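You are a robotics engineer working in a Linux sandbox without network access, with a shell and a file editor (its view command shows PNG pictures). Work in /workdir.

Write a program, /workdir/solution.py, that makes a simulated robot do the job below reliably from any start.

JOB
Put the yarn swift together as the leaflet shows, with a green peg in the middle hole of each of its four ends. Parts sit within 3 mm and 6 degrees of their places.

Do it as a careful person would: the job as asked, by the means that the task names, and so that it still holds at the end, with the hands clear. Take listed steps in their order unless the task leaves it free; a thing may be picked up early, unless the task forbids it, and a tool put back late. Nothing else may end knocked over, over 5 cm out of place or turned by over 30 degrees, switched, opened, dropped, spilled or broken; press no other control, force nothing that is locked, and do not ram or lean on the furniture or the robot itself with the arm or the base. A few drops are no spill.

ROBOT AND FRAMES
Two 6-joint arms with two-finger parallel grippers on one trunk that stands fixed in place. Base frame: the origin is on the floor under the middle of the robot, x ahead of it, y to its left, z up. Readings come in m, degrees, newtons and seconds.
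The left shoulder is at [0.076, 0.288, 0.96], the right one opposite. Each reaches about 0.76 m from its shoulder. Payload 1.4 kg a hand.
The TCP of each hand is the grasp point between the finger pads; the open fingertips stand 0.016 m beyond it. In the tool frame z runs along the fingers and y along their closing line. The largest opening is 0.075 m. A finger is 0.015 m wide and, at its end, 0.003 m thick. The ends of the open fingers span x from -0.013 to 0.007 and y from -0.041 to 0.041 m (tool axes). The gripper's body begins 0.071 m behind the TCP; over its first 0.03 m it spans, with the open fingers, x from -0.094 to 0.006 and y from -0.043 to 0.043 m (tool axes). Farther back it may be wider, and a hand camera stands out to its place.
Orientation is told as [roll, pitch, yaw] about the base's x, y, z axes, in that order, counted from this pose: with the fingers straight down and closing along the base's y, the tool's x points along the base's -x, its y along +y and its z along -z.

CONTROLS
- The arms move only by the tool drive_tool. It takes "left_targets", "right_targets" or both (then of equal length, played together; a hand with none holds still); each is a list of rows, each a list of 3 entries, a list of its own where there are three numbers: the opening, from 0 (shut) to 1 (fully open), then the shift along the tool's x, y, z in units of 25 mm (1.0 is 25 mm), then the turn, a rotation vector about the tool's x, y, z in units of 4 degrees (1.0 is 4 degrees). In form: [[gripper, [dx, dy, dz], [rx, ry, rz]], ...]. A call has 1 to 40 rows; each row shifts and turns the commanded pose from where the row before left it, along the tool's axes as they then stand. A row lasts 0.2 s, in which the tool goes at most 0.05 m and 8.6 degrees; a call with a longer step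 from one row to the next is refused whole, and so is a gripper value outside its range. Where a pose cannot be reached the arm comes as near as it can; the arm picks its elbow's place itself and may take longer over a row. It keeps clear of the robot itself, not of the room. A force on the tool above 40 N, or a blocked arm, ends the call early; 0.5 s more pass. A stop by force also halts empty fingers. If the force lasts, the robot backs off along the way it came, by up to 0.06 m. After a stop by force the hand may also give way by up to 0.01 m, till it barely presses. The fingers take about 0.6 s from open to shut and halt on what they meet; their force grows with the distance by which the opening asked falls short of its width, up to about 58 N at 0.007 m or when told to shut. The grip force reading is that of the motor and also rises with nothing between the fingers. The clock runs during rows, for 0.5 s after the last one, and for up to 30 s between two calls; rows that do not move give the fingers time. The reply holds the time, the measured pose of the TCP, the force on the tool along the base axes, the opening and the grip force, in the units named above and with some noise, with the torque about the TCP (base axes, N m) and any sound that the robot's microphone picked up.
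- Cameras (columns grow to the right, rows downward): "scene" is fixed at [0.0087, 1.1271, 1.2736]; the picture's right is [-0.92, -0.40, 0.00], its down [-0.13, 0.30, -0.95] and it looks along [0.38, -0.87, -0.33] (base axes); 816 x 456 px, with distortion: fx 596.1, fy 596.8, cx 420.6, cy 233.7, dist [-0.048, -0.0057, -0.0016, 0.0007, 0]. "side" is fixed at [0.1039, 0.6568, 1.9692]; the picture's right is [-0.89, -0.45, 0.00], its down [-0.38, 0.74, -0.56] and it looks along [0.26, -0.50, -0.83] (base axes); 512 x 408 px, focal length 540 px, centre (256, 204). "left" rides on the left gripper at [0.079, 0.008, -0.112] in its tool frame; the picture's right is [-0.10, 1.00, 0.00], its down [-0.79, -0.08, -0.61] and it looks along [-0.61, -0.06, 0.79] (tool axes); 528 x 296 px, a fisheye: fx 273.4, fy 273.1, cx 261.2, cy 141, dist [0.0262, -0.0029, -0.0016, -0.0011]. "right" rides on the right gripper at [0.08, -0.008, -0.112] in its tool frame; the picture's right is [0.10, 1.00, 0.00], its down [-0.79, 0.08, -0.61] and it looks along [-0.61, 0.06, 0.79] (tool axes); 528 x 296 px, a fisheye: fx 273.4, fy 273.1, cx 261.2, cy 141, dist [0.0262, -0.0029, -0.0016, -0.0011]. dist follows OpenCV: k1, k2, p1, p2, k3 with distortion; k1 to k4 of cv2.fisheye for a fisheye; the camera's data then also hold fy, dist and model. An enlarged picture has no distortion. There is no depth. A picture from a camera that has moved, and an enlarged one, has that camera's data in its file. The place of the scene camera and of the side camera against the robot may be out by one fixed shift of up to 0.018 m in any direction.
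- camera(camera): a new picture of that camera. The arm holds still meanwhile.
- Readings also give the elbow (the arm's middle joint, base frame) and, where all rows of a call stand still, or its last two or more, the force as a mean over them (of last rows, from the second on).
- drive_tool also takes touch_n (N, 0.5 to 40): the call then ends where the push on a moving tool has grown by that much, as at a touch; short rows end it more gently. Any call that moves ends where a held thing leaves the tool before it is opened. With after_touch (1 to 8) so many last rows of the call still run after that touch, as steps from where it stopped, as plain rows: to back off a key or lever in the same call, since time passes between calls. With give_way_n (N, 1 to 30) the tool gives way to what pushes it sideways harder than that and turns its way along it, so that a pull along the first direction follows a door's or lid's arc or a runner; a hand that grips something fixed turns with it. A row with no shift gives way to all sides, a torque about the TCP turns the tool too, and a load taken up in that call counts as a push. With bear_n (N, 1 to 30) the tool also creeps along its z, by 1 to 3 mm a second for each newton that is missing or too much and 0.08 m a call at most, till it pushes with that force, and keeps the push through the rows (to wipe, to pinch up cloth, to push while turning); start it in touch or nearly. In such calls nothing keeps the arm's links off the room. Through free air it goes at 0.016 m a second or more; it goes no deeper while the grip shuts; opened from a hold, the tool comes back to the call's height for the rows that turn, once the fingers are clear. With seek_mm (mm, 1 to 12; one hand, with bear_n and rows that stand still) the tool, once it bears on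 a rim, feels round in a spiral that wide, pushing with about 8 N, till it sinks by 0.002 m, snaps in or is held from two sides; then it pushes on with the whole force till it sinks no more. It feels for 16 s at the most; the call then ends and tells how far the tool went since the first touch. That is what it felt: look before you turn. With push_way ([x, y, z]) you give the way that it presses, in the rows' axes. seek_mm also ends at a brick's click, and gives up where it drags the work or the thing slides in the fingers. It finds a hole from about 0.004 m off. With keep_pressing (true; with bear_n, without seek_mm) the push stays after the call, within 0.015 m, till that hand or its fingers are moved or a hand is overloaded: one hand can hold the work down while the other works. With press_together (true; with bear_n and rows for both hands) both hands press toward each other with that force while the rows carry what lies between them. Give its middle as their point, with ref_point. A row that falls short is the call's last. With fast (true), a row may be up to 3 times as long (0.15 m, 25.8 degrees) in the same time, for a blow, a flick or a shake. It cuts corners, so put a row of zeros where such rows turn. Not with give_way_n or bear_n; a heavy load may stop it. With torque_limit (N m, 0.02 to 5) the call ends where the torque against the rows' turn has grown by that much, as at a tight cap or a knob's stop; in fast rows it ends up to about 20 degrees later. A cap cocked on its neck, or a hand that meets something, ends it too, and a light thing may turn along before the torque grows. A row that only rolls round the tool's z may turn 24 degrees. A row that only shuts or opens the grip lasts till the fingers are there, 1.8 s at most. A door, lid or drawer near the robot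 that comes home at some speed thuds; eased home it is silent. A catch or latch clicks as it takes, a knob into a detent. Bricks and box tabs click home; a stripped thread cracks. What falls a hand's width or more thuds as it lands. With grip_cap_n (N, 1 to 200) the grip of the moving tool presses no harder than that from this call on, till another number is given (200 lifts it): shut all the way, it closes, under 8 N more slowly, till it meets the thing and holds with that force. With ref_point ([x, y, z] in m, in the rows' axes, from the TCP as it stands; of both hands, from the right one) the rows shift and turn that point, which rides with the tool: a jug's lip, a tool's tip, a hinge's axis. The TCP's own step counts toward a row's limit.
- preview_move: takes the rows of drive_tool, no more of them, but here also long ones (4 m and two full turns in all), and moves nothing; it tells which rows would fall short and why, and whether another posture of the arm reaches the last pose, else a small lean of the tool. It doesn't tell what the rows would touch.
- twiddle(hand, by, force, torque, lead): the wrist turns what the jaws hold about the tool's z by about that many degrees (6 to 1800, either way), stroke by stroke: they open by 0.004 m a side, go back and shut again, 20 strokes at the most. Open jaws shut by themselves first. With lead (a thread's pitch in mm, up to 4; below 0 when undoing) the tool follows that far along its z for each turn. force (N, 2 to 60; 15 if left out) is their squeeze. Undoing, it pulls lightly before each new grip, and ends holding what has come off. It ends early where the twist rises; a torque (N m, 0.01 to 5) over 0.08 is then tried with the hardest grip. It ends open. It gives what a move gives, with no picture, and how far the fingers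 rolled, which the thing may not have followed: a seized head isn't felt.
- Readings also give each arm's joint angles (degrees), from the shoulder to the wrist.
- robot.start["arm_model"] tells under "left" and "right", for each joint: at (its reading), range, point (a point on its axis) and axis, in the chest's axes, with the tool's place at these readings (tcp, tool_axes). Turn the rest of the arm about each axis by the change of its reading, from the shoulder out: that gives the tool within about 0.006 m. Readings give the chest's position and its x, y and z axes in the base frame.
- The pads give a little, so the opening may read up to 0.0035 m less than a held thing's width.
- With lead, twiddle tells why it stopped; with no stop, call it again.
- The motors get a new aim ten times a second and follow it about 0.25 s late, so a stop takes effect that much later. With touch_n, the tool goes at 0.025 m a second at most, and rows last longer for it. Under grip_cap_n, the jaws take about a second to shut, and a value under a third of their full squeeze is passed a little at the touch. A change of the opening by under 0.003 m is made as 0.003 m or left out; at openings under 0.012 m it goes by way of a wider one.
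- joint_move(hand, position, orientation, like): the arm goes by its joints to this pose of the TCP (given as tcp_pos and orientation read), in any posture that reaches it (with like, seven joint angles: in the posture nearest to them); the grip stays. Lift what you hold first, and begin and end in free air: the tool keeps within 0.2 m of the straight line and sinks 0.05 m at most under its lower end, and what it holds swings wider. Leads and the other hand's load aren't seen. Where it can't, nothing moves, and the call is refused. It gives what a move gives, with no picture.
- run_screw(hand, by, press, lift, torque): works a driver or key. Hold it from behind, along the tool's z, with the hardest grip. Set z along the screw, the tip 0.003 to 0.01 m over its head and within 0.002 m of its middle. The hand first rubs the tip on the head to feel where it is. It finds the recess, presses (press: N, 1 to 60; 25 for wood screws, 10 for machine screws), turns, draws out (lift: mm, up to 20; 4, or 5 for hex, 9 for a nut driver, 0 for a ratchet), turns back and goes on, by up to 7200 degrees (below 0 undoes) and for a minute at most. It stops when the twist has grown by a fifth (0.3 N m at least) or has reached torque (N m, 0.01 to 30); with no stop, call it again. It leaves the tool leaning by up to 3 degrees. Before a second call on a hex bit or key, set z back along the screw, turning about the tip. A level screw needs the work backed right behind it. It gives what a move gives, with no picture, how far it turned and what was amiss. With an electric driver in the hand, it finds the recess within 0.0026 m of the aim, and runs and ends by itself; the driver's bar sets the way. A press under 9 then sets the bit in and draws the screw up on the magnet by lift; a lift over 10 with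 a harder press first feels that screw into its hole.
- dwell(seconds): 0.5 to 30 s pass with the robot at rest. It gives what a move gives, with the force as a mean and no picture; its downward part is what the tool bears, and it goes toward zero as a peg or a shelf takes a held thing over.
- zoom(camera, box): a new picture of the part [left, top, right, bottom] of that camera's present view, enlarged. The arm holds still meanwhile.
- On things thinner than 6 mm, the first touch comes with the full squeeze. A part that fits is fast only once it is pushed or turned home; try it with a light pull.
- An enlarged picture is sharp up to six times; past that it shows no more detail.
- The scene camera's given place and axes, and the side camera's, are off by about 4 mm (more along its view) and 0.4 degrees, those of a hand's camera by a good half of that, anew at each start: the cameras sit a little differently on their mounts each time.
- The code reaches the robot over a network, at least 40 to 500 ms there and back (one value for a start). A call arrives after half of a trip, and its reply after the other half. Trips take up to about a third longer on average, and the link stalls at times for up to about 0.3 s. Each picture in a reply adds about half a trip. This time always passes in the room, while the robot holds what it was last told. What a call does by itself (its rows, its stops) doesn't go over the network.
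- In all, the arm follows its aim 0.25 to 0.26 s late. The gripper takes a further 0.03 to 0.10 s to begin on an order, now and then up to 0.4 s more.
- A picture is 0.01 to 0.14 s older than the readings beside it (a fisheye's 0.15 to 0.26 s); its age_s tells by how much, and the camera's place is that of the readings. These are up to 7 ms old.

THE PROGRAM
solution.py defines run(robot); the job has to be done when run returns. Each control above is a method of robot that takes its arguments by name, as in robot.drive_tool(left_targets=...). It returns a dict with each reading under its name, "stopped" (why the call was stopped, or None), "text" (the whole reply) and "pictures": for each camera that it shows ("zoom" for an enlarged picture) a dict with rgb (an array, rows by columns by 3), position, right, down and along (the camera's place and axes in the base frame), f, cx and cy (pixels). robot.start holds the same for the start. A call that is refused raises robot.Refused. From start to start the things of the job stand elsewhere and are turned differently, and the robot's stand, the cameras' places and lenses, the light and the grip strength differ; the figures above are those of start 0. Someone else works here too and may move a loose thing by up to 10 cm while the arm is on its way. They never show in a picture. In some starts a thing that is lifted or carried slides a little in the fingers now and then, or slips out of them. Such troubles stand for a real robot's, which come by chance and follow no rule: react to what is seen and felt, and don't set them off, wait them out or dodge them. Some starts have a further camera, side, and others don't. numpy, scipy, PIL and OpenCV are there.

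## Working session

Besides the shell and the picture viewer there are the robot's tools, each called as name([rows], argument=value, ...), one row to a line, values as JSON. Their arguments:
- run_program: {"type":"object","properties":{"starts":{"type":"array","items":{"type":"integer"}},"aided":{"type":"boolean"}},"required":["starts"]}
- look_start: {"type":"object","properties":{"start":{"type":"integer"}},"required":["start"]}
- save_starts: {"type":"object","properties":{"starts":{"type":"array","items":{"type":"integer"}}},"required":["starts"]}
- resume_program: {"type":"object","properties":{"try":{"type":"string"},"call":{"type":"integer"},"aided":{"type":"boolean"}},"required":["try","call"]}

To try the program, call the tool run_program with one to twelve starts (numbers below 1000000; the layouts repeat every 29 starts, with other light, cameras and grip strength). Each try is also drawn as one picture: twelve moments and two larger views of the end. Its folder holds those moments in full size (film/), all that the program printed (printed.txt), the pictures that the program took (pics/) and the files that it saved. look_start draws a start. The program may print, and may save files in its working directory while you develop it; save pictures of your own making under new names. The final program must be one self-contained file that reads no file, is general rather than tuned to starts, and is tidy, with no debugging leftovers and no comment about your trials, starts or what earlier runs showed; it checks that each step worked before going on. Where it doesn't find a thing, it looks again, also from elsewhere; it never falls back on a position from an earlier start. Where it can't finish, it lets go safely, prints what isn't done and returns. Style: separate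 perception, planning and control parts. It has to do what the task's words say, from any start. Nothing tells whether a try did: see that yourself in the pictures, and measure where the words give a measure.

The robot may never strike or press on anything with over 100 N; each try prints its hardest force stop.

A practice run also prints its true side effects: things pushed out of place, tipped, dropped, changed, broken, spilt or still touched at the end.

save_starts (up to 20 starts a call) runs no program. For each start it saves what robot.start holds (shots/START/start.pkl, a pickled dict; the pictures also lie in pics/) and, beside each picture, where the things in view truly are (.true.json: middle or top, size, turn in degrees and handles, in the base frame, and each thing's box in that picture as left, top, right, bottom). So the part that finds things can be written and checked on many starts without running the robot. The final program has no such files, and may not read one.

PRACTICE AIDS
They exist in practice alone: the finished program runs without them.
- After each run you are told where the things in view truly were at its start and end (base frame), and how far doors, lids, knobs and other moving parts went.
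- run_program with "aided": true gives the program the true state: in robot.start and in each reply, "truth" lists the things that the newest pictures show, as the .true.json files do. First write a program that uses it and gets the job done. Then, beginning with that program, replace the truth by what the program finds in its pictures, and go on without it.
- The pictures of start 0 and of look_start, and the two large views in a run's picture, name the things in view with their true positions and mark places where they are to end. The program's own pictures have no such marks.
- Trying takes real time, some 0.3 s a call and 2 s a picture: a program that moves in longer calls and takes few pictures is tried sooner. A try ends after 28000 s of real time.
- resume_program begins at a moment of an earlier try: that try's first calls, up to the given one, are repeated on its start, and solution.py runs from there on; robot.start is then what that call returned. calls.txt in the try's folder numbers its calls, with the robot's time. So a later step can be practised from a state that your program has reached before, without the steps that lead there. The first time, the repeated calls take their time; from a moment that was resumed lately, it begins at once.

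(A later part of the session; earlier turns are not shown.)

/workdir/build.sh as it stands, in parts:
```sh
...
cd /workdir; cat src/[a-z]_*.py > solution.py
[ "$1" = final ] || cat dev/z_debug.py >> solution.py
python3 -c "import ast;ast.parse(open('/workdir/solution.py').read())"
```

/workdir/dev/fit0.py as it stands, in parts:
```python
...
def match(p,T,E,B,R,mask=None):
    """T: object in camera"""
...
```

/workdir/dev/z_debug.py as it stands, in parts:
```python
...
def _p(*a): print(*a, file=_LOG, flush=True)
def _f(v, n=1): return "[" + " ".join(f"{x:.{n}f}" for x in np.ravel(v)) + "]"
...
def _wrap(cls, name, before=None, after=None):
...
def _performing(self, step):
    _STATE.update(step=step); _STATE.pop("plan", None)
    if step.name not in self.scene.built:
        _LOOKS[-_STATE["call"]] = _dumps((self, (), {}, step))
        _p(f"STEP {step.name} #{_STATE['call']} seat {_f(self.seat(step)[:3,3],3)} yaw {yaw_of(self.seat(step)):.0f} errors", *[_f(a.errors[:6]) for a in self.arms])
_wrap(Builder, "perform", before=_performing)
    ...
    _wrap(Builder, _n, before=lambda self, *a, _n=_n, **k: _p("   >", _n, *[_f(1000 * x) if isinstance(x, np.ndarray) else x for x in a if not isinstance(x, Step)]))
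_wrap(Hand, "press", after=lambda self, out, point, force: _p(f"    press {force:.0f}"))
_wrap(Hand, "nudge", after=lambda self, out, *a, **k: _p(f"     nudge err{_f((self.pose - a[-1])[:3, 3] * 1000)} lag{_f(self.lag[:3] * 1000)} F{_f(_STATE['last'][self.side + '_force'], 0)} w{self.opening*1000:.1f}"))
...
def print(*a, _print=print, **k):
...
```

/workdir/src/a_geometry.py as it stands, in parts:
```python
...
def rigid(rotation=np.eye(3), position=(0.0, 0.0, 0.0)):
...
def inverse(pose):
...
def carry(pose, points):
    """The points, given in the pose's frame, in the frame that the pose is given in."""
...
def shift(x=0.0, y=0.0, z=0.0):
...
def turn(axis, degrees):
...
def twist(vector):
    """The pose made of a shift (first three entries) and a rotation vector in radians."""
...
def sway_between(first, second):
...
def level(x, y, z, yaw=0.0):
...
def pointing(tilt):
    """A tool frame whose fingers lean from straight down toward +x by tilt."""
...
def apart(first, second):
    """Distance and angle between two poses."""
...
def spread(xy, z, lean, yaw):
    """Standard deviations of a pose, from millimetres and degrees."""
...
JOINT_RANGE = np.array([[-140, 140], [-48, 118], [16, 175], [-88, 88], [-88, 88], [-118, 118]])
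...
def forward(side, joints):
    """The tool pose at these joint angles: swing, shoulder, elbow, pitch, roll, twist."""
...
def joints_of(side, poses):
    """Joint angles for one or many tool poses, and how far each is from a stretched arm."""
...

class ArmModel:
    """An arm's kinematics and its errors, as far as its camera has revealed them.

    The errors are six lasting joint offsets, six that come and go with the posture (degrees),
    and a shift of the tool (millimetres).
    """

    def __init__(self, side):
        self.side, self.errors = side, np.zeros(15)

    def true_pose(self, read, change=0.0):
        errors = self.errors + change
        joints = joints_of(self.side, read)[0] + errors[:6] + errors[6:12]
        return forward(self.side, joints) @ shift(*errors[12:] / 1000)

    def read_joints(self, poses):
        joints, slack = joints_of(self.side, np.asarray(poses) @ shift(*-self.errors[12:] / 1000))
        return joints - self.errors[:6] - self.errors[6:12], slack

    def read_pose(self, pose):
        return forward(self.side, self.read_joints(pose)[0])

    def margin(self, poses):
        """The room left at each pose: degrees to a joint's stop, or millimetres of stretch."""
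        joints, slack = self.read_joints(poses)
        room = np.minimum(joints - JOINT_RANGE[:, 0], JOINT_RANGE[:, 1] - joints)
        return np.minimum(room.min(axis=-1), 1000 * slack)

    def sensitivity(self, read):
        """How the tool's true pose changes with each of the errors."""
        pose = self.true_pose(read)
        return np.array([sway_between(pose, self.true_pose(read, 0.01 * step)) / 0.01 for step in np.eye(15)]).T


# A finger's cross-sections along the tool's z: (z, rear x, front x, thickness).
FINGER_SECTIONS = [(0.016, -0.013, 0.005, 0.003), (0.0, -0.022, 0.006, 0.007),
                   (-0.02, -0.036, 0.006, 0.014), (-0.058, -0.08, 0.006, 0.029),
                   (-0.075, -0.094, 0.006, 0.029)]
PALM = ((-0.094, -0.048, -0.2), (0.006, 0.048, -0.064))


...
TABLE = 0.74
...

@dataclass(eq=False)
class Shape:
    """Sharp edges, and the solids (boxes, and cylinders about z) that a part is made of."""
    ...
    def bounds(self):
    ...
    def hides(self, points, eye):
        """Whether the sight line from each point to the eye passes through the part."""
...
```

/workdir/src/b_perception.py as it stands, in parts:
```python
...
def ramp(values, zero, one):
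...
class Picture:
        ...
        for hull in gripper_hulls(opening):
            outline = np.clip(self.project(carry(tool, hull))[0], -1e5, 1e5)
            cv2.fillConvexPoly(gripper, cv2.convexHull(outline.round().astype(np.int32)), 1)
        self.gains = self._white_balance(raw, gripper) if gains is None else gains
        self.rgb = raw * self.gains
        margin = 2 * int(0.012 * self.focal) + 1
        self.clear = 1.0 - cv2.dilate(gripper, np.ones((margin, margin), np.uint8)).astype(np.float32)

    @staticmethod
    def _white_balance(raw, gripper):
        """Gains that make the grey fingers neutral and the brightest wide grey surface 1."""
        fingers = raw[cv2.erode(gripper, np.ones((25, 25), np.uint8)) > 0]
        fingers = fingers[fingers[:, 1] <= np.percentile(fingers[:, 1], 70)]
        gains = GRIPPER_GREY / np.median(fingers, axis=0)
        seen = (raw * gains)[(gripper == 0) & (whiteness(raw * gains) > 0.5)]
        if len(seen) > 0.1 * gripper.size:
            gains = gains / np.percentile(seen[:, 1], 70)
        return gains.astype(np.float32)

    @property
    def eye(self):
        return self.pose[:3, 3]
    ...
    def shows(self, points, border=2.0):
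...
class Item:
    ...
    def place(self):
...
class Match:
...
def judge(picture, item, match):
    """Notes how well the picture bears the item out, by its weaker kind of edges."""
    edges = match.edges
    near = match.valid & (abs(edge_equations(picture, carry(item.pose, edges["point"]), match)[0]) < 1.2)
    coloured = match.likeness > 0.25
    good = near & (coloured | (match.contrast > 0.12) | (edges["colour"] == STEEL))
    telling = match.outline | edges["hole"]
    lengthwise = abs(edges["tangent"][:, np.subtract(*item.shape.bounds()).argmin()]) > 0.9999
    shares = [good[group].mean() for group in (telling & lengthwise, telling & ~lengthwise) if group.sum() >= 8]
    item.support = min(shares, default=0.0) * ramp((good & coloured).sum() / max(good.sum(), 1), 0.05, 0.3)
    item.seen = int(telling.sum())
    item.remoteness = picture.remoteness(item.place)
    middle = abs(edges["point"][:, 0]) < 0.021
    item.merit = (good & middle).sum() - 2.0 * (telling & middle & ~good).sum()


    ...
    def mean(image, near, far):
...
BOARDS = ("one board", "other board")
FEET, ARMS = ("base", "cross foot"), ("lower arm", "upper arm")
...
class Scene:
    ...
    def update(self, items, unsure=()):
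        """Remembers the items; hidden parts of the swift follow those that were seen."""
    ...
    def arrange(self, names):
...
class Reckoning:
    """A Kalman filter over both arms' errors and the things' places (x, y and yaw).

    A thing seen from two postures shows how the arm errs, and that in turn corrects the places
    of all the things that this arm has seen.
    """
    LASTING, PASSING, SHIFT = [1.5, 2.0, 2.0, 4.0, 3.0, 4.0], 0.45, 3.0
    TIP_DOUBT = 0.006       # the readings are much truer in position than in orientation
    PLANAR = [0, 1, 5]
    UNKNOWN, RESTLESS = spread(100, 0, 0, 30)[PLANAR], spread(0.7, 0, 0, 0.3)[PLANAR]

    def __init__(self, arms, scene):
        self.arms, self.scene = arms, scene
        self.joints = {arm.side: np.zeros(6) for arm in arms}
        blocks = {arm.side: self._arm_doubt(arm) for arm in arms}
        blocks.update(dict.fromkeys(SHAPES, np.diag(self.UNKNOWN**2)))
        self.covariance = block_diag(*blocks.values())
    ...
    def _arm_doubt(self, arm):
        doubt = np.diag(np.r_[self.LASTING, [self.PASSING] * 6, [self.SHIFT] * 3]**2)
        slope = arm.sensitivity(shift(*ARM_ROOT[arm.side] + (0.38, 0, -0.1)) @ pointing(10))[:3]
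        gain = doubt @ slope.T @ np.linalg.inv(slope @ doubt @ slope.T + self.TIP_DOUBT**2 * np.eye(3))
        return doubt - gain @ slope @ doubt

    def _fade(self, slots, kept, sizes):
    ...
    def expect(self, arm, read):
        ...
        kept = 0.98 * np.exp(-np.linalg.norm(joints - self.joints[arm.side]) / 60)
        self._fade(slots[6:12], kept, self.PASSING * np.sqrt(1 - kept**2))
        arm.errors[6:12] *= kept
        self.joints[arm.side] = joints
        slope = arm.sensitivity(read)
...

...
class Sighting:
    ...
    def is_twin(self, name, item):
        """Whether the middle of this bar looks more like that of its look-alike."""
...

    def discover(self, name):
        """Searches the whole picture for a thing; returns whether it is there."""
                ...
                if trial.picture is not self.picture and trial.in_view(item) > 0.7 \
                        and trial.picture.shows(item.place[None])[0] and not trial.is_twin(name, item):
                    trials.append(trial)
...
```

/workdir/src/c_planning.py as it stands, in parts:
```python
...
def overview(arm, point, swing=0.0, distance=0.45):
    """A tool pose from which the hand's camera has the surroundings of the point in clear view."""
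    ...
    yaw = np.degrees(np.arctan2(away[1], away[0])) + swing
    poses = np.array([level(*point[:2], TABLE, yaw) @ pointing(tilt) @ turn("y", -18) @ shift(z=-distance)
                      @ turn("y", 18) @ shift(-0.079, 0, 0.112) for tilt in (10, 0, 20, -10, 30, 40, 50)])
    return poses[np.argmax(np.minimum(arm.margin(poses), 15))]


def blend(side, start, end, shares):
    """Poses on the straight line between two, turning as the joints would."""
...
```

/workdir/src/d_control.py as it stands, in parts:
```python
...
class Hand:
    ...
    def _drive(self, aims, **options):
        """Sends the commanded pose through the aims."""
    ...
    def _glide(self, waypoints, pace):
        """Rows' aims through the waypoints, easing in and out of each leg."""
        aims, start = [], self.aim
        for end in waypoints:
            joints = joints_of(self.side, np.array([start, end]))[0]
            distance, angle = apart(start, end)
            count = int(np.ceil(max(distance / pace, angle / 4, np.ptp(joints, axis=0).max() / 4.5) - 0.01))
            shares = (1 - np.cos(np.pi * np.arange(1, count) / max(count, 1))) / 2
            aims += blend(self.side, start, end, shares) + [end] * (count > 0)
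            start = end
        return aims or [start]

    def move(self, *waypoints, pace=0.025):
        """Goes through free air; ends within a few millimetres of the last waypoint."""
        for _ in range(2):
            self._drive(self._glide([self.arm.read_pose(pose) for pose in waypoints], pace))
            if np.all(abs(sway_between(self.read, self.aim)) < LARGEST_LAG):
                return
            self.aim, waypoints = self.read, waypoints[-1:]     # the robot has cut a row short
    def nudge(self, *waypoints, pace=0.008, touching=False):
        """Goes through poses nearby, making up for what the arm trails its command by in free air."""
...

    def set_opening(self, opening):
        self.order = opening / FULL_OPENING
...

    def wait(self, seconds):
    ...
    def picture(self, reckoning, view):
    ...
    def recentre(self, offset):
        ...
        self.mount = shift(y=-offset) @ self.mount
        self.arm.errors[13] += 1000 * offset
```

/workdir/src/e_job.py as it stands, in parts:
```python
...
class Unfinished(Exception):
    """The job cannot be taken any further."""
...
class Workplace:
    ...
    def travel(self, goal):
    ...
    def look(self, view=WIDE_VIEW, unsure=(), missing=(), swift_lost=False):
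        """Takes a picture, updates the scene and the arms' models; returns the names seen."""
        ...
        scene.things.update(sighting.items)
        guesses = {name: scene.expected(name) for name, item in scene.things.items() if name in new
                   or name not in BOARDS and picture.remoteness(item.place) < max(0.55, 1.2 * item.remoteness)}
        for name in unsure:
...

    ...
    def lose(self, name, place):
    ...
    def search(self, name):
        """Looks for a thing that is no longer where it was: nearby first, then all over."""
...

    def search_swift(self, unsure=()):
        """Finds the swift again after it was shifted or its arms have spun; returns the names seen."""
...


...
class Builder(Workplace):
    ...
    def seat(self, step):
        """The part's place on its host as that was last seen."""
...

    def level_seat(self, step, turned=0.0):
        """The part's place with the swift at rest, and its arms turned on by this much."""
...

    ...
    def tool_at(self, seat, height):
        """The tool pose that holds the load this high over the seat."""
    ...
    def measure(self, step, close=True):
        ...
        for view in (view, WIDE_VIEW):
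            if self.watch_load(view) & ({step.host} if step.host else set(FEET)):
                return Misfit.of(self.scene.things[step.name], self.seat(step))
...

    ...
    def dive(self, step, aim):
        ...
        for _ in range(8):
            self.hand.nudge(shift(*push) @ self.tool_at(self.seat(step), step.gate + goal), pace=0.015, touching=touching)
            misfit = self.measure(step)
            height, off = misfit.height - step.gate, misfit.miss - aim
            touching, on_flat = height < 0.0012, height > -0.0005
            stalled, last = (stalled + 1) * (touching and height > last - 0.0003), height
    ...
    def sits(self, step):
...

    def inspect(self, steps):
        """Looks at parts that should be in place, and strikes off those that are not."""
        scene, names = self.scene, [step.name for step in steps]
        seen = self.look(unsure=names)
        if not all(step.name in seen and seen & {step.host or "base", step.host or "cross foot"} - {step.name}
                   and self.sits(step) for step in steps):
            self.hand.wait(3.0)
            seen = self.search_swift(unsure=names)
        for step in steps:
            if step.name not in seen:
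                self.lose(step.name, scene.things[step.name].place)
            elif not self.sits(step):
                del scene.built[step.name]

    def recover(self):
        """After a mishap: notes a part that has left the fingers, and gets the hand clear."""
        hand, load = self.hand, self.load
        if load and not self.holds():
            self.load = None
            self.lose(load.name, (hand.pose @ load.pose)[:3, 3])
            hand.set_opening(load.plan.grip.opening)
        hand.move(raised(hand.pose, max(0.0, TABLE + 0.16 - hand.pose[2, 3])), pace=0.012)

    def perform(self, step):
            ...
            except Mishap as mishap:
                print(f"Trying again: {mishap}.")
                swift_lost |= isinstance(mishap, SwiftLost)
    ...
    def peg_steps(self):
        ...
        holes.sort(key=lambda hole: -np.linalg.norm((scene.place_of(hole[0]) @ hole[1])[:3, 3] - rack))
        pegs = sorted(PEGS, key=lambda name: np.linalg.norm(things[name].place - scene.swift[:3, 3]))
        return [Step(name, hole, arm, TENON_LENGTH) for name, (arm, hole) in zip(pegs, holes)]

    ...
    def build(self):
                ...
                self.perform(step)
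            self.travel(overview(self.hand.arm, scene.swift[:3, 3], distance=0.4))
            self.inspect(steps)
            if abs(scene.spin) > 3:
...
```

```bash
cd /workdir && cp -r src bak/src_4 && python3 - <<'EOF'
import re
def sub(f,a,b,cnt=1):
    s=open(f).read(); assert s.count(a)>=1,(f,a); open(f,'w').write(s.replace(a,b,cnt))
A='src/a_geometry.py'; B='src/b_perception.py'; C='src/c_planning.py'; D='src/d_control.py'; E='src/e_job.py'
s=open(A).read()
i=s.index('class ArmModel:'); j=s.index("# A finger's cross-sections")
s=s[:i]+'''class ArmModel:
    """An arm's kinematics and its errors (degrees and millimetres), as far as its camera has revealed them.

    Joint offsets and shifts of tool and base last; a small sway of the tool comes and goes with the posture.
    """
    OFFSETS, TOOL, BASE, SWAY = slice(0, 6), slice(6, 9), slice(9, 12), slice(12, 18)

    def __init__(self, side):
        self.side, self.errors = side, np.zeros(18)

    def _parts(self, errors):
        sway = twist(errors[self.SWAY] * spread(1, 1, 1, 1))
        return errors[self.OFFSETS], shift(*errors[self.TOOL] / 1000), sway[:3, :3], sway[:3, 3] + errors[self.BASE] / 1000

    def true_pose(self, read, change=0.0):
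        offsets, tool, rotation, displacement = self._parts(self.errors + change)
        pose = forward(self.side, joints_of(self.side, read)[0] + offsets) @ tool
        return rigid(rotation @ pose[:3, :3], pose[:3, 3] + displacement)

    def read_joints(self, poses):
        offsets, tool, rotation, displacement = self._parts(self.errors)
        poses = np.array(poses)
        poses[..., :3, :3], poses[..., :3, 3] = rotation.T @ poses[..., :3, :3], poses[..., :3, 3] - displacement
        joints, slack = joints_of(self.side, poses @ inverse(tool))
        return joints - offsets, slack

    def read_pose(self, pose):
        return forward(self.side, self.read_joints(pose)[0])

    def joint_errors(self, read):
        """By how much the true joint angles differ from their readings at this pose."""
        return joints_of(self.side, self.true_pose(read))[0] - joints_of(self.side, read)[0]

    def margin(self, poses):
        """The room left at each pose, true or as read: degrees to a joint's stop, or millimetres of stretch."""
        joints, slack = (np.array(both) for both in zip(self.read_joints(poses), joints_of(self.side, poses)))
        room = np.minimum(joints - JOINT_RANGE[:, 0], JOINT_RANGE[:, 1] - joints)
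        return np.minimum(room.min(axis=-1), 1000 * slack).min(axis=0)

    def sensitivity(self, read):
        """How the tool's true pose changes with each of the errors."""
        pose, steps = self.true_pose(read), np.eye(len(self.errors))
        return np.array([sway_between(pose, self.true_pose(read, 0.01 * step)) / 0.01 for step in steps]).T


'''+s[j:]
open(A,'w').write(s)
sub(B,'''    LASTING, PASSING, SHIFT = [1.5, 2.0, 2.0, 4.0, 3.0, 4.0], 0.45, 3.0
    TIP_DOUBT = 0.006       # the readings are much truer in position than in orientation
''','''    ARM_DOUBT = np.array([0.5, 0.8, 0.8, 4, 2, 4, 2.5, 2.5, 2.5, 25, 25, 25, 1, 1, 1, 0.3, 0.2, 0.2])
    TIP_DOUBT = 0.004       # the readings are much truer in position than in orientation
''')
sub(B,"doubt = np.diag(np.r_[self.LASTING, [self.PASSING] * 6, [self.SHIFT] * 3]**2)","doubt = np.diag(self.ARM_DOUBT**2)")
sub(B,'''        self._fade(slots[6:12], kept, self.PASSING * np.sqrt(1 - kept**2))
        arm.errors[6:12] *= kept
''','''        sway = self.ARM_DOUBT[arm.SWAY] * (1 + (arm.joint_errors(read)[2] / 12)**2)
        self._fade(slots[arm.SWAY], kept, sway * np.sqrt(1 - kept**2))
        arm.errors[arm.SWAY] *= kept
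''')
sub(B,"item.support = min(shares, default=0.0) * ramp(","item.support = (0.7 * min(shares, default=0.0) + 0.3 * max(shares, default=0.0)) \\\n        * ramp(")
sub(D,"self.arm.errors[13] += 1000 * offset","self.arm.errors[self.arm.TOOL] += (0, 1000 * offset, 0)")
sub(D,'''        """Rows' aims through the waypoints, easing in and out of each leg."""
        aims, start = [], self.aim
        for end in waypoints:
            joints = joints_of(self.side, np.array([start, end]))[0]
            distance, angle = apart(start, end)
            count = int(np.ceil(max(distance / pace, angle / 4, np.ptp(joints, axis=0).max() / 4.5) - 0.01))
            shares = (1 - np.cos(np.pi * np.arange(1, count) / max(count, 1))) / 2
            aims += blend(self.side, start, end, shares) + [end] * (count > 0)
            start = end
        return aims or [start]
''','''        """Rows' aims through the waypoints, easing in and out of each leg.

        The arm strays from its readings where the joints' errors change quickly, so it goes slowly there.
        """
        aims, start, shares = [], self.aim, np.linspace(0, 1, 9)
        for end in waypoints:
            poses = blend(self.side, start, end, shares)
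            joints, errors = joints_of(self.side, np.array(poses))[0], [self.arm.joint_errors(pose) for pose in poses]
            steps = np.c_[np.array([apart(*pair) for pair in zip(poses, poses[1:])]) / (pace, 4),
                          np.diff(joints, axis=0) / 4.5, np.diff(errors, axis=0) / 0.6]
            rows = np.r_[0, np.cumsum(abs(steps).max(axis=1))]
            count = int(np.ceil(rows[-1] - 0.01))
            eased = rows[-1] * (1 - np.cos(np.pi * np.arange(1, count) / max(count, 1))) / 2
            aims += blend(self.side, start, end, np.interp(eased, rows, shares)) + [end] * (count > 0)
            start = end
        return aims or [start]
''')
sub(D,'''    def set_opening(self''','''    def stir(self, radius):
        """Circles sideways about the present aim, to free a part that rests on a rim."""
        angles = np.radians(np.arange(0, 481, 40))
        self._drive([shift(radius * np.cos(angle), radius * np.sin(angle)) @ self.aim for angle in angles] + [self.aim])

    def set_opening(self''')
sub(E,'''if name in new
                   or name not in BOARDS''','''if name in new or item.held
                   or name not in BOARDS''')
sub(E,'''            self.hand.nudge(shift(*push) @ self.tool_at(self.seat(step), step.gate + goal), pace=0.015, touching=touching)
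''','''            self.hand.nudge(shift(*push) @ self.tool_at(self.seat(step), step.gate + goal), pace=0.015, touching=touching)
            if stalled:
                self.hand.stir(0.001 + 0.0015 * stalled)
''')
sub(C,'''poses = np.array([level(*point[:2], TABLE, yaw) @ pointing(tilt) @ turn("y", -18) @ shift(z=-distance)
                      @ turn("y", 18) @''','''poses = np.array([level(*point[:2], TABLE + 0.04, yaw) @ pointing(tilt) @ turn("y", -13) @ shift(z=-distance)
                      @ turn("y", 13) @''')
EOF
cat dev/t10.py | head -40
```

```text
from common import *
import json
def layout(s):
    seen={}
    for f in glob.glob(f'shots/{s}/pics/*.true.json'):
        d=json.load(open(f)); d=d.get('things',d) if isinstance(d,dict) else d
        for t in d: seen[(t['name'],tuple(t['centre']))]=t
    sc=Scene(); pegs=list(PEGS); boards=list(BOARDS)
    for t in seen.values():
        n=t['name']; x,y,z=t['centre']
        if n=='swift base': sc.things['base']=Item(BASE,level(x,y,0.749,t['yaw']))
        elif n=='dark cross foot': sc.things['cross foot']=Item(FOOT,level(x,y,z,t['yaw']))
        elif n=='swift arm': sc.things['lower arm' if t['tilt']<90 else 'upper arm']=Item(LOWER_ARM if t['tilt']<90 else UPPER_ARM_BAR,level(x,y,z,t['yaw']))
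        elif n=='bearing disc': sc.things['disc']=Item(DISC,level(x,y,z))
        elif 'peg board' in n or 'bar board' in n: sc.things[boards.pop(0)]=Item(BOARD,level(x,y,0.746,t['yaw']+90))
        elif 'yarn peg' in n: sc.things[pegs.pop(0)]=Item(SEATED_PEG,level(x,y,0.764))
    return sc
if __name__=='__main__':
  arms=[ArmModel('left'),ArmModel('right')]
  for s in range(19):
    sc=layout(s); t0=time.time()
    if len(sc.things)<11: print(s,'missing',set(SHAPES)-set(sc.things))
    if 'base' not in sc.things or 'cross foot' not in sc.things or len(sc.boards())<2: continue
    site=plan_site(arms,sc); b=sc.things['base']; t1=time.time()-t0
    out='%2d %.1fs base %.2f %.2f %4.0f -> '%(s,t1,*b.place[:2],yaw_of(b.pose))+('stay' if site is None else '%.2f %.2f %4.0f'%(*site[:2,3],yaw_of(site)))
    W=b.pose if site is None else site
    steps=([('base',W)] if site is not None else [])+[('cross foot',W@turn('z',90)),('disc',W@shift(z=DISC_SEAT)),('lower arm',W@shift(z=ARM_SEAT)),('upper arm',W@shift(z=ARM_SEAT)@turn('z',90))]+[(p,W@turn('z',90*k)@shift(PEG_HOLE,0,ARM_SEAT+0.009)) for k,p in enumerate(PEGS)]
    for n,seat in steps:
        if n not in sc.things: continue
        p=plan_transfer(arms,sc.things[n],seat,sc.besides(n))
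        if p is None: out+=' | %s NONE'%n[:4]
        else:
            a=arms[p.side=='right']
            out+=' | %s %s%.0f m%.0f/%.0f c%.0f'%(n[:2],p.side[0],lean_of(p.grip.tool),a.margin(sc.things[n].pose@turn('z',p.spin)@p.grip.tool),a.margin(seat@turn('z',p.seat_spin)@p.grip.tool),p.cost)
        sc.things[n].pose=seat
    print(out)
```

```bash
cd /workdir && python3 - <<'EOF'
def sub(f,a,b,cnt=1):
    s=open(f).read(); assert s.count(a)>=1,(f,a); open(f,'w').write(s.replace(a,b,cnt))
def between(f,a,b,new):
    s=open(f).read(); i=s.index(a); j=s.index(b,i); open(f,'w').write(s[:i]+new+s[j:])
A='src/a_geometry.py'; B='src/b_perception.py'; C='src/c_planning.py'; D='src/d_control.py'; E='src/e_job.py'
between(E,'    def search_swift(','\n\n# =====','''    def views_of_swift(self, unsure=()):
        """Looks at the swift from side after side, even if it was shifted or its arms have spun; yields the names seen."""
        scene = self.scene
        wanted = [name for name in (*FEET, *ARMS) if name in scene.built and name not in unsure]
        for swing in (0, 35, -35, 65, -65):
            self.travel(overview(self.hand.arm, scene.swift[:3, 3], swing))
            for swift_lost in (False, True):
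                before = scene.swift, scene.spin
                seen = self.look(unsure=unsure, swift_lost=swift_lost)
                if wanted[-1] in seen and len(seen & set(wanted)) >= min(2, len(wanted)):
                    yield seen
                    break
                scene.swift, scene.spin = before
                scene.arrange(scene.built)

    def search_swift(self):
        if not any(self.views_of_swift()):
            raise Unfinished("could not find the swift")
''')
between(E,'    def inspect(','    def recover(','''    def inspect(self, steps):
        """Looks at parts that should be in place, and strikes off those that are not."""
        scene, names, astray = self.scene, [step.name for step in steps], {}

        def unproven(steps, seen):
            shown = [step for step in steps if step.name in seen and seen & self.hosts(step) - {step.name}]
            astray.update({step.name: scene.things[step.name] for step in shown})
            return [step for step in steps if step not in shown or not self.sits(step)]

        steps = unproven(steps, self.look(unsure=names))
        if steps:
            self.hand.wait(3.0)
            for seen in itertools.islice(self.views_of_swift(unsure=names), 3):
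                steps = unproven(steps, seen)
                if not steps:
                    break
        for step in steps:
            self.lose(step.name, scene.things[step.name].place)
            if step.name in astray:
                scene.things[step.name] = astray[step.name]

''')
sub(E,'''@dataclass
class Step:''','''@dataclass(eq=False)
class Step:''')
sub(E,'''    def level_seat(''','''    @staticmethod
    def hosts(step):
        """The parts that show where the seat is."""
        return {step.host} if step.host else set(FEET)

    def level_seat(''')
sub(E,"& ({step.host} if step.host else set(FEET)):","& self.hosts(step):")
sub(E,"scene.swift[:3, 3], distance=0.4))\n            self.inspect","scene.swift[:3, 3]))\n            self.inspect")
sub(B,'''    def discover(self, name):''','''    def in_line(self, first, second):
        """Whether one of two things hides the other's middle."""
        return any(front.shape.hides(carry(inverse(front.pose) @ back.pose, [np.mean(back.shape.bounds(), axis=0)]),
                                     carry(inverse(front.pose), self.picture.eye))[0]
                   for front, back in ((first, second), (second, first)))

    def discover(self, name):''')
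sub(B,'''and trial.picture.shows(item.place[None])[0] and not trial.is_twin(name, item):''','''and trial.picture.shows(item.place[None])[0] and not trial.is_twin(name, item) \\
                        and not any(trial.in_line(item, other) for other in taken):''')
sub('dev/z_debug.py','*[_f(a.errors[:6]) for a in self.arms]','*[_f(a.errors[:6]) + _f(a.errors[9:12], 0) for a in self.arms]')
sub('dev/z_debug.py','_wrap(Hand, "press"','_wrap(Hand, "stir", after=lambda self, out, r: _p(f"    stir {1000 * r:.1f}"))\n_wrap(Hand, "press"')
EOF
./build.sh; python3 dev/lint.py; cat > dev/sm.py <<'EOF'
"""sm.py RUN [starts] : one line per step"""
import sys,glob,re
for f in sorted(glob.glob(f'/workdir/runs/{sys.argv[1]}_start*/trace.txt'),key=lambda f:int(re.search(r'start(\d+)',f)[1])):
    s=re.search(r'start(\d+)',f)[1]
    if sys.argv[2:] and s not in sys.argv[2:]: continue
    out=f'== {s}:'; cur=None; W=[]
    for l in open(f):
        if l.startswith('STEP'): m=re.match(r'STEP (.*) #(\d+)',l); out+=' | '+(m[1][:2]+m[1].split()[-1][0] if ' ' in m[1] else m[1][:2])+'#'+m[2]+' '
        elif l.startswith('TAKE'): m=re.search(r'(left|right) tilt (\d+).*cost (\d+)',l); out+=m[1][0].upper()+m[2]+(f'c{m[3]}' if int(m[3])>15 else '')
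        elif '> dive' in l: out+='d'
        elif 'stir' in l: out+='s'
        elif l.startswith('SAID'): out+=' <'+l[5:].strip().replace('Trying again: ','')[:60]+'> '
        elif '> lose' in l: out+=' LOSE '
        elif '> search_swift' in l: out+=' SS '
        elif '> survey' in l and '|' in out: out+=' SURVEY '
        elif l.startswith('END') or 'Error' in l: out+=' '+l.strip()
        m=re.search(r'W\[(\S+) (\S+)\]',l)
        if m: W.append(max(abs(float(m[1])),abs(float(m[2]))))
    print(out[:900],'Wmax',max(W[4:] or [0]))
EOF
python3 dev/sm.py 023 0
```

```text
unused: []
== 0: | ba#12 L15 | crf#46 L15 <the left hand was stopped (stopped in row 4 (left hand): the>  LOSE L15d | di#105 R35c24d | loa#146 L15dd | upa#201 L25dddddddd | sep#337 R28d | thp#368 R20d | fip#410 R35d | fop#454 R20d SS  LOSE  | fip#489 R42 LOSE  <the first peg is not where it was.> R42 LOSE  <the first peg is not where it was.> R42 LOSE  <the first peg is not where it was.> R42 LOSE  <the first peg is not where it was.> R42 LOSE  <the first peg is not where it was.> R42 LOSE  <the first peg is not where it was.> R42 LOSE  <the first peg is not where it was.> R42 LOSE  <the first peg is not where it was.> R42 LOSE  <the first peg is not where it was.> R42 LOSE  <the first peg is not where it was.>  <Not finished: the first peg does not sit in its place.>  END real 1163s cpu 111s calls 562 Wmax 13.0
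```

run_program(starts=[1,2,3,4,6,7,8,9,10,12], aided=true)

```text
start 1: the program ran to its end; ended at 1255 s after 817 calls; force stops 0; side effects: none; picture: runs/027_start1/film.png
truly, at the start (base frame, m): swift base middle [0.441, -0.059, 0.77], turned 149.0 degrees; dark cross foot middle [0.459, 0.229, 0.763], turned 2.0 degrees; bearing disc middle [0.55, -0.354, 0.752], turned -74.0 degrees; swift arm middle [0.539, 0.32, 0.763], turned 6.0 degrees; swift arm middle [0.453, 0.388, 0.763], turned 2.0 degrees; green yarn peg middle [0.354, -0.231, 0.798], turned -98.0 degrees; green yarn peg middle [0.34, -0.33, 0.798], turned -98.0 degrees; green yarn peg middle [0.453, -0.245, 0.798], turned -98.0 degrees; green yarn peg middle [0.439, -0.344, 0.798], turned -98.0 degrees; swift peg board middle [0.444, -0.305, 0.752], turned -98.0 degrees; swift bar board middle [0.456, 0.309, 0.747], turned -88.0 degrees; closet door middle [0.327, -0.716, 1.056], slid to 0.88 (shut 0.0, open 0.88)
truly, at the end (base frame, m): swift base middle [0.388, 0.016, 0.77], turned 106.0 degrees; dark cross foot middle [0.388, 0.016, 0.749], turned 16.0 degrees; bearing disc middle [0.388, 0.016, 0.764], turned -82.0 degrees; swift arm middle [0.388, 0.017, 0.779], turned -74.0 degrees; swift arm middle [0.388, 0.017, 0.779], turned 17.0 degrees; green yarn peg middle [0.36, 0.118, 0.822], turned -17.0 degrees; green yarn peg middle [0.287, -0.013, 0.822], turned -75.0 degrees; green yarn peg middle [0.393, 0.113, 0.748], turned 24.0 degrees; green yarn peg middle [0.416, -0.084, 0.822], turned -48.0 degrees; swift peg board middle [0.443, -0.306, 0.752], turned -98.0 degrees; swift bar board middle [0.456, 0.309, 0.747], turned -88.0 degrees;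 closet door middle [0.327, -0.716, 1.056], slid to 0.88 (shut 0.0, open 0.88)
truly, parts that move: closet door slides from 0 (shut) to 880 (open) mm: 880 at the start, 880 to 880 on the way, 880 at the end
Trying again: the hand did not get to the base.
Trying again: the base is not where it was.
Trying again: the hand did not get to the base.
Trying again: the disc is not where it was.
Trying again: the upper arm is not where it was.
Not finished: could not find the second peg.

start 2: the program ran to its end; ended at 447 s after 274 calls; force stops 0; side effects: none; picture: runs/027_start2/film.png
truly, at the start (base frame, m): swift base middle [0.541, 0.052, 0.77], turned 13.0 degrees; dark cross foot middle [0.491, 0.337, 0.763], turned 1.0 degrees; bearing disc middle [0.57, -0.18, 0.752], turned 65.0 degrees; swift arm middle [0.49, 0.417, 0.763], turned 1.0 degrees; swift arm middle [0.488, 0.497, 0.763], turned 1.0 degrees; green yarn peg middle [0.402, -0.13, 0.798], turned -91.0 degrees; green yarn peg middle [0.4, -0.23, 0.798], turned -91.0 degrees; green yarn peg middle [0.502, -0.132, 0.798], turned -91.0 degrees; green yarn peg middle [0.5, -0.232, 0.798], turned -91.0 degrees; closet door middle [0.377, -0.616, 1.056], slid to 0.88 (shut 0.0, open 0.88); swift bar board middle [0.49, 0.417, 0.747], turned -89.0 degrees; swift peg board middle [0.501, -0.192, 0.752], turned -91.0 degrees
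truly, at the end (base frame, m): swift base middle [0.446, 0.078, 0.77], turned 0.0 degrees; dark cross foot middle [0.447, 0.078, 0.749], turned -90.0 degrees; bearing disc middle [0.447, 0.078, 0.764], turned 111.0 degrees; swift arm middle [0.446, 0.078, 0.779], turned 2.0 degrees; swift arm middle [0.445, -0.252, 0.755], turned -84.0 degrees; green yarn peg middle [0.434, -0.147, 0.798], turned -73.0 degrees; green yarn peg middle [0.399, -0.23, 0.798], turned -89.0 degrees; green yarn peg middle [0.501, -0.132, 0.798], turned -91.0 degrees; green yarn peg middle [0.499, -0.232, 0.798], turned -91.0 degrees; closet door middle [0.377, -0.616, 1.056], slid to 0.88 (shut 0.0, open 0.88); swift bar board middle [0.49, 0.418, 0.747], turned -89.0 degrees; swift peg board middle [0.5, -0.192, 0.752], turned -91.0 degrees
truly, parts that move: closet door slides from 0 (shut) to 880 (open) mm: 880 at the start, 880 to 880 on the way, 880 at the end
Trying again: the left hand was stopped (stopped in row 16 (left hand): the held thing left the tool; the commanded pose is now the measured one).
Trying again: the second peg has slipped.
Trying again: the swift is not where it was.
Not finished: could not find the swift.

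start 3: the program ran to its end; ended at 581 s after 412 calls; force stops 0; side effects: none; picture: runs/027_start3/film.png
truly, at the start (base frame, m): swift base middle [0.546, 0.168, 0.77], turned 5.0 degrees; dark cross foot middle [0.529, 0.28, 0.763], turned 5.0 degrees; bearing disc middle [0.647, -0.143, 0.752], turned -78.0 degrees; swift arm middle [0.522, 0.36, 0.763], turned 5.0 degrees; swift arm middle [0.514, 0.44, 0.763], turned 5.0 degrees; green yarn peg middle [0.406, -0.197, 0.798], turned -80.0 degrees; green yarn peg middle [0.423, -0.295, 0.798], turned -80.0 degrees; green yarn peg middle [0.505, -0.18, 0.798], turned -80.0 degrees; green yarn peg middle [0.522, -0.278, 0.798], turned -80.0 degrees; closet door middle [0.377, -0.666, 1.056], slid to 0.88 (shut 0.0, open 0.88); swift peg board middle [0.515, -0.239, 0.752], turned -80.0 degrees; swift bar board middle [0.522, 0.36, 0.747], turned -85.0 degrees
truly, at the end (base frame, m): swift base middle [0.473, 0.056, 0.77], turned 0.0 degrees; dark cross foot middle [0.474, 0.057, 0.749], turned -90.0 degrees; bearing disc middle [0.65, -0.142, 0.752], turned -81.0 degrees; swift arm middle [0.522, 0.36, 0.763], turned 5.0 degrees; swift arm middle [0.514, 0.44, 0.763], turned 5.0 degrees; green yarn peg middle [0.406, -0.196, 0.798], turned -80.0 degrees; green yarn peg middle [0.423, -0.295, 0.798], turned -80.0 degrees; green yarn peg middle [0.505, -0.179, 0.798], turned -80.0 degrees; green yarn peg middle [0.522, -0.278, 0.798], turned -80.0 degrees; closet door middle [0.377, -0.666, 1.056], slid to 0.88 (shut 0.0, open 0.88); swift bar board middle [0.522, 0.36, 0.747], turned -85.0 degrees; swift peg board middle [0.515, -0.239, 0.752], turned -80.0 degrees
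truly, parts that move: closet door slides from 0 (shut) to 880 (open) mm: 880 at the start, 880 to 880 on the way, 880 at the end
Trying again: the disc has slipped.
Trying again: the disc has slipped.
Trying again: the hand did not come to rest over the disc's place.
Trying again: the swift is not where it was.
Not finished: could not find the swift.

start 4: the program ran to its end; ended at 257 s after 142 calls; force stops 0; side effects: none; picture: runs/027_start4/film.png
truly, at the start (base frame, m): swift base middle [0.535, 0.044, 0.77], turned 62.0 degrees; dark cross foot middle [0.581, 0.25, 0.763], turned 6.0 degrees; bearing disc middle [0.692, -0.359, 0.752], turned -99.0 degrees; swift arm middle [0.572, 0.329, 0.763], turned 6.0 degrees; swift arm middle [0.563, 0.409, 0.763], turned 6.0 degrees; green yarn peg middle [0.448, -0.261, 0.798], turned -89.0 degrees; green yarn peg middle [0.45, -0.361, 0.798], turned -89.0 degrees; green yarn peg middle [0.548, -0.26, 0.798], turned -89.0 degrees; green yarn peg middle [0.55, -0.36, 0.798], turned -89.0 degrees; closet door middle [0.427, -0.716, 1.056], slid to 0.88 (shut 0.0, open 0.88); swift bar board middle [0.572, 0.329, 0.747], turned -84.0 degrees; swift peg board middle [0.549, -0.32, 0.752], turned -89.0 degrees
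truly, at the end (base frame, m): swift base middle [0.51, -0.045, 0.77], turned 0.0 degrees; dark cross foot middle [0.581, 0.25, 0.763], turned 6.0 degrees; bearing disc middle [0.692, -0.359, 0.752], turned -99.0 degrees; swift arm middle [0.572, 0.329, 0.763], turned 6.0 degrees; swift arm middle [0.563, 0.409, 0.763], turned 6.0 degrees; green yarn peg middle [0.448, -0.261, 0.798], turned -89.0 degrees; green yarn peg middle [0.45, -0.361, 0.798], turned -89.0 degrees; green yarn peg middle [0.548, -0.26, 0.798], turned -89.0 degrees; green yarn peg middle [0.55, -0.36, 0.798], turned -89.0 degrees; swift peg board middle [0.549, -0.32, 0.752], turned -89.0 degrees; closet door middle [0.427, -0.716, 1.056], slid to 0.88 (shut 0.0, open 0.88); swift bar board middle [0.572, 0.329, 0.747], turned -84.0 degrees
truly, parts that move: closet door slides from 0 (shut) to 880 (open) mm: 880 at the start, 880 to 880 on the way, 880 at the end
Trying again: the cross foot is not where it was.
Trying again: the cross foot is not where it was.
Trying again: the cross foot is not where it was.
Trying again: the cross foot is not where it was.
Trying again: the cross foot is not where it was.
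Trying again: the cross foot is not where it was.
Trying again: the cross foot is not where it was.
Trying again: the cross foot is not where it was.
Trying again: the cross foot is not where it was.
Trying again: the cross foot is not where it was.
Not finished: the cross foot does not sit in its place.

start 6: the program ran to its end; ended at 876 s after 500 calls; force stops 0; side effects: none; picture: runs/027_start6/film.png
truly, at the start (base frame, m): swift base middle [0.49, 0.051, 0.77], turned -37.0 degrees; dark cross foot middle [0.444, 0.331, 0.763], turned -11.0 degrees; bearing disc middle [0.582, -0.154, 0.752], turned -4.0 degrees; swift arm middle [0.458, 0.409, 0.763], turned -11.0 degrees; swift arm middle [0.473, 0.488, 0.763], turned -11.0 degrees; green yarn peg middle [0.344, -0.16, 0.798], turned -90.0 degrees; green yarn peg middle [0.345, -0.26, 0.798], turned -90.0 degrees; green yarn peg middle [0.444, -0.159, 0.798], turned -90.0 degrees; green yarn peg middle [0.445, -0.259, 0.798], turned -90.0 degrees; closet door middle [0.327, -0.616, 1.056], slid to 0.88 (shut 0.0, open 0.88); swift bar board middle [0.458, 0.409, 0.747], turned -101.0 degrees; swift peg board middle [0.445, -0.219, 0.752], turned -90.0 degrees
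truly, at the end (base frame, m): swift base middle [0.402, 0.06, 0.77], turned 2.0 degrees; dark cross foot middle [0.402, 0.06, 0.749], turned -88.0 degrees; bearing disc middle [0.402, 0.059, 0.764], turned -11.0 degrees; swift arm middle [0.402, 0.06, 0.779], turned 2.0 degrees; swift arm middle [0.402, 0.06, 0.779], turned -88.0 degrees; green yarn peg middle [0.647, 0.069, 0.748], turned -86.0 degrees; green yarn peg middle [0.406, -0.045, 0.822], turned -61.0 degrees; green yarn peg middle [0.462, 0.23, 0.748], turned -175.0 degrees; green yarn peg middle [0.298, 0.057, 0.822], turned -43.0 degrees; closet door middle [0.327, -0.616, 1.056], slid to 0.88 (shut 0.0, open 0.88); swift bar board middle [0.459, 0.409, 0.747], turned -101.0 degrees; swift peg board middle [0.443, -0.218, 0.752], turned -90.0 degrees
truly, parts that move: closet door slides from 0 (shut) to 880 (open) mm: 880 at the start, 880 to 880 on the way, 880 at the end
Trying again: the second peg is not where it was.
Trying again: the second peg is not where it was.
Trying again: the second peg is not where it was.
Trying again: the second peg is not where it was.
Trying again: the second peg is not where it was.
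Trying again: the second peg is not where it was.
Trying again: the second peg is not where it was.
Trying again: the second peg is not where it was.
Trying again: the second peg is not where it was.
Trying again: the second peg is not where it was.
Not finished: the second peg does not sit in its place.

start 7: the program ran to its end; ended at 161 s after 101 calls; force stops 0; side effects: none; picture: runs/027_start7/film.png
truly, at the start (base frame, m): swift base middle [0.494, 0.075, 0.77], turned 46.0 degrees; dark cross foot middle [0.4, 0.28, 0.763], turned 5.0 degrees; bearing disc middle [0.521, -0.293, 0.752], turned 179.0 degrees; swift arm middle [0.393, 0.36, 0.763], turned 5.0 degrees; swift arm middle [0.385, 0.44, 0.763], turned 5.0 degrees; green yarn peg middle [0.315, -0.208, 0.798], turned -87.0 degrees; green yarn peg middle [0.32, -0.308, 0.798], turned -87.0 degrees; green yarn peg middle [0.415, -0.203, 0.798], turned -87.0 degrees; green yarn peg middle [0.42, -0.303, 0.798], turned -87.0 degrees; swift peg board middle [0.418, -0.263, 0.752], turned -87.0 degrees; swift bar board middle [0.393, 0.36, 0.747], turned -85.0 degrees; yarn swift leaflet middle [0.723, 0.026, 0.873], turned -87.0 degrees
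truly, at the end (base frame, m): 
truly, parts that move: closet door slides from 0 (shut) to 880 (open) mm: 880 at the start, 880 to 880 on the way, 880 at the end
Not finished: the disc is out of reach.

start 8: the program ran to its end; ended at 73 s after 25 calls; force stops 0; side effects: none; picture: runs/027_start8/film.png
truly, at the start (base frame, m): swift base middle [0.379, 0.008, 0.77], turned 123.0 degrees; dark cross foot middle [0.405, 0.315, 0.763], turned -7.0 degrees; bearing disc middle [0.521, -0.159, 0.752], turned 141.0 degrees; swift arm middle [0.415, 0.395, 0.763], turned -7.0 degrees; swift arm middle [0.424, 0.474, 0.763], turned -7.0 degrees; green yarn peg middle [0.312, -0.198, 0.798], turned -95.0 degrees; green yarn peg middle [0.303, -0.297, 0.798], turned -95.0 degrees; green yarn peg middle [0.411, -0.207, 0.798], turned -95.0 degrees; green yarn peg middle [0.402, -0.306, 0.798], turned -95.0 degrees; swift peg board middle [0.406, -0.266, 0.752], turned -95.0 degrees; swift bar board middle [0.415, 0.395, 0.747], turned -97.0 degrees
truly, at the end (base frame, m): swift base middle [0.379, 0.008, 0.77], turned 123.0 degrees; dark cross foot middle [0.405, 0.315, 0.763], turned -7.0 degrees; bearing disc middle [0.521, -0.159, 0.752], turned 141.0 degrees; swift arm middle [0.415, 0.395, 0.763], turned -7.0 degrees; swift arm middle [0.424, 0.474, 0.763], turned -7.0 degrees; green yarn peg middle [0.312, -0.198, 0.798], turned -95.0 degrees; green yarn peg middle [0.303, -0.297, 0.798], turned -95.0 degrees; green yarn peg middle [0.411, -0.207, 0.798], turned -95.0 degrees; green yarn peg middle [0.402, -0.306, 0.798], turned -95.0 degrees; swift peg board middle [0.406, -0.266, 0.752], turned -95.0 degrees; swift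 bar board middle [0.415, 0.395, 0.747], turned -97.0 degrees; closet door middle [0.277, -0.666, 1.056], slid to 0.88 (shut 0.0, open 0.88)
truly, parts that move: closet door slides from 0 (shut) to 880 (open) mm: 880 at the start, 880 to 880 on the way, 880 at the end
Not finished: the cross foot is out of reach.

start 9: the program ran to its end; ended at 966 s after 534 calls; force stops 0; side effects: none; picture: runs/027_start9/film.png
truly, at the start (base frame, m): swift base middle [0.408, -0.045, 0.77], turned 162.0 degrees; dark cross foot middle [0.454, 0.302, 0.763], turned 2.0 degrees; bearing disc middle [0.612, -0.124, 0.749], turned -95.0 degrees; swift arm middle [0.452, 0.382, 0.763], turned 2.0 degrees; swift arm middle [0.449, 0.462, 0.763], turned 2.0 degrees; green yarn peg middle [0.378, -0.213, 0.798], turned -88.0 degrees; green yarn peg middle [0.38, -0.313, 0.798], turned -88.0 degrees; green yarn peg middle [0.478, -0.21, 0.798], turned -88.0 degrees; green yarn peg middle [0.48, -0.31, 0.798], turned -88.0 degrees; swift peg board middle [0.479, -0.27, 0.752], turned -88.0 degrees; swift bar board middle [0.452, 0.382, 0.747], turned -88.0 degrees
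truly, at the end (base frame, m): swift base middle [0.425, 0.021, 0.77], turned 106.0 degrees; dark cross foot middle [0.425, 0.021, 0.749], turned 16.0 degrees; bearing disc middle [0.425, 0.021, 0.764], turned -61.0 degrees; swift arm middle [0.424, 0.021, 0.779], turned 175.0 degrees; swift arm middle [0.424, 0.021, 0.779], turned -94.0 degrees; green yarn peg middle [0.53, 0.108, 0.748], turned 127.0 degrees; green yarn peg middle [0.259, 0.05, 0.748], turned 59.0 degrees; green yarn peg middle [0.622, 0.129, 0.748], turned -25.0 degrees; green yarn peg middle [0.432, 0.126, 0.822], turned 97.0 degrees; closet door middle [0.327, -0.666, 1.056], slid to 0.88 (shut 0.0, open 0.88); swift bar board middle [0.452, 0.382, 0.747], turned -88.0 degrees; swift peg board middle [0.478, -0.271, 0.752], turned -88.0 degrees
truly, parts that move: closet door slides from 0 (shut) to 880 (open) mm: 880 at the start, 880 to 880 on the way, 880 at the end
Not finished: could not find the second peg.

start 10: the program ran to its end; ended at 918 s after 479 calls; force stops 0; side effects: none; picture: runs/027_start10/film.png
truly, at the start (base frame, m): swift base middle [0.35, -0.062, 0.77], turned -98.0 degrees; dark cross foot middle [0.388, 0.149, 0.763], turned 1.0 degrees; bearing disc middle [0.538, -0.352, 0.752], turned 51.0 degrees; swift arm middle [0.387, 0.229, 0.763], turned 1.0 degrees; swift arm middle [0.386, 0.309, 0.763], turned 1.0 degrees; green yarn peg middle [0.32, -0.353, 0.798], turned -85.0 degrees; green yarn peg middle [0.329, -0.452, 0.798], turned -85.0 degrees; green yarn peg middle [0.419, -0.344, 0.798], turned -85.0 degrees; green yarn peg middle [0.428, -0.443, 0.798], turned -85.0 degrees; swift bar board middle [0.387,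 0.229, 0.747], turned -89.0 degrees; closet door middle [0.277, -0.816, 1.056], slid to 0.88 (shut 0.0, open 0.88); swift peg board middle [0.425, -0.404, 0.752], turned -85.0 degrees
truly, at the end (base frame, m): swift base middle [0.354, -0.029, 0.77], turned -93.0 degrees; dark cross foot middle [0.355, -0.029, 0.749], turned -3.0 degrees; bearing disc middle [0.354, -0.029, 0.764], turned -50.0 degrees; swift arm middle [0.354, -0.029, 0.779], turned 24.0 degrees; swift arm middle [0.354, -0.029, 0.779], turned 114.0 degrees; green yarn peg middle [0.215, -0.128, 0.748], turned -158.0 degrees; green yarn peg middle [0.45, 0.014, 0.822], turned 37.0 degrees; green yarn peg middle [0.766, -0.575, 0.748], turned 123.0 degrees; green yarn peg middle [0.521, 0.047, 0.748], turned -144.0 degrees; swift bar board middle [0.387, 0.229, 0.747], turned -89.0 degrees; swift peg board middle [0.423, -0.403, 0.752], turned -85.0 degrees
truly, parts that move: closet door slides from 0 (shut) to 880 (open) mm: 880 at the start, 880 to 880 on the way, 880 at the end
Trying again: the third peg is not where it was.
Trying again: the fourth peg is not where it was.
Not finished: could not find the fourth peg.

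start 12: the program ran to its end; ended at 1362 s after 704 calls; force stops 0; side effects: swift arm on the floor; picture: runs/027_start12/film.png
truly, at the start (base frame, m): swift base middle [0.438, 0.037, 0.77], turned 10.0 degrees; dark cross foot middle [0.436, 0.238, 0.763], turned 0.0 degrees; bearing disc middle [0.606, -0.195, 0.752], turned 154.0 degrees; swift arm middle [0.435, 0.318, 0.763], turned 0.0 degrees; swift arm middle [0.435, 0.398, 0.763], turned 0.0 degrees; green yarn peg middle [0.355, -0.27, 0.798], turned -85.0 degrees; green yarn peg middle [0.363, -0.369, 0.798], turned -85.0 degrees; green yarn peg middle [0.455, -0.262, 0.798], turned -85.0 degrees; green yarn peg middle [0.462, -0.361, 0.798], turned -85.0 degrees; swift peg board middle [0.459, -0.321, 0.752], turned -85.0 degrees; swift bar board middle [0.435, 0.318, 0.747], turned -90.0 degrees; closet door middle [0.327, -0.716, 1.056], slid to 0.88 (shut 0.0, open 0.88)
truly, at the end (base frame, m): swift base middle [0.399, 0.035, 0.77], turned 6.0 degrees; dark cross foot middle [0.399, 0.035, 0.749], turned -84.0 degrees; bearing disc middle [0.399, 0.035, 0.764], turned -152.0 degrees; swift arm middle [0.398, 0.036, 0.779], turned 6.0 degrees; swift arm middle [-0.088, 0.288, 0.039], turned 152.0 degrees; green yarn peg middle [0.59, -0.108, 0.748], turned -45.0 degrees; green yarn peg middle [0.294, 0.024, 0.822], turned -27.0 degrees; green yarn peg middle [0.344, 0.101, 0.748], turned 20.0 degrees; green yarn peg middle [0.335, -0.043, 0.748], turned 13.0 degrees; swift bar board middle [0.435, 0.318, 0.747], turned -90.0 degrees; swift peg board middle [0.458, -0.322, 0.752], turned -85.0 degrees; closet door middle [0.327, -0.716, 1.056], slid to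 0.88 (shut 0.0, open 0.88)
truly, parts that move: closet door slides from 0 (shut) to 880 (open) mm: 880 at the start, 880 to 880 on the way, 880 at the end
Trying again: the fourth peg has slipped.
Trying again: the swift is not where it was.
Trying again: the fourth peg has slipped.
Trying again: the swift is not where it was.
Trying again: the swift is not where it was.
Trying again: the fourth peg has slipped.
Not finished: could not find the first peg, second peg, third peg.
```

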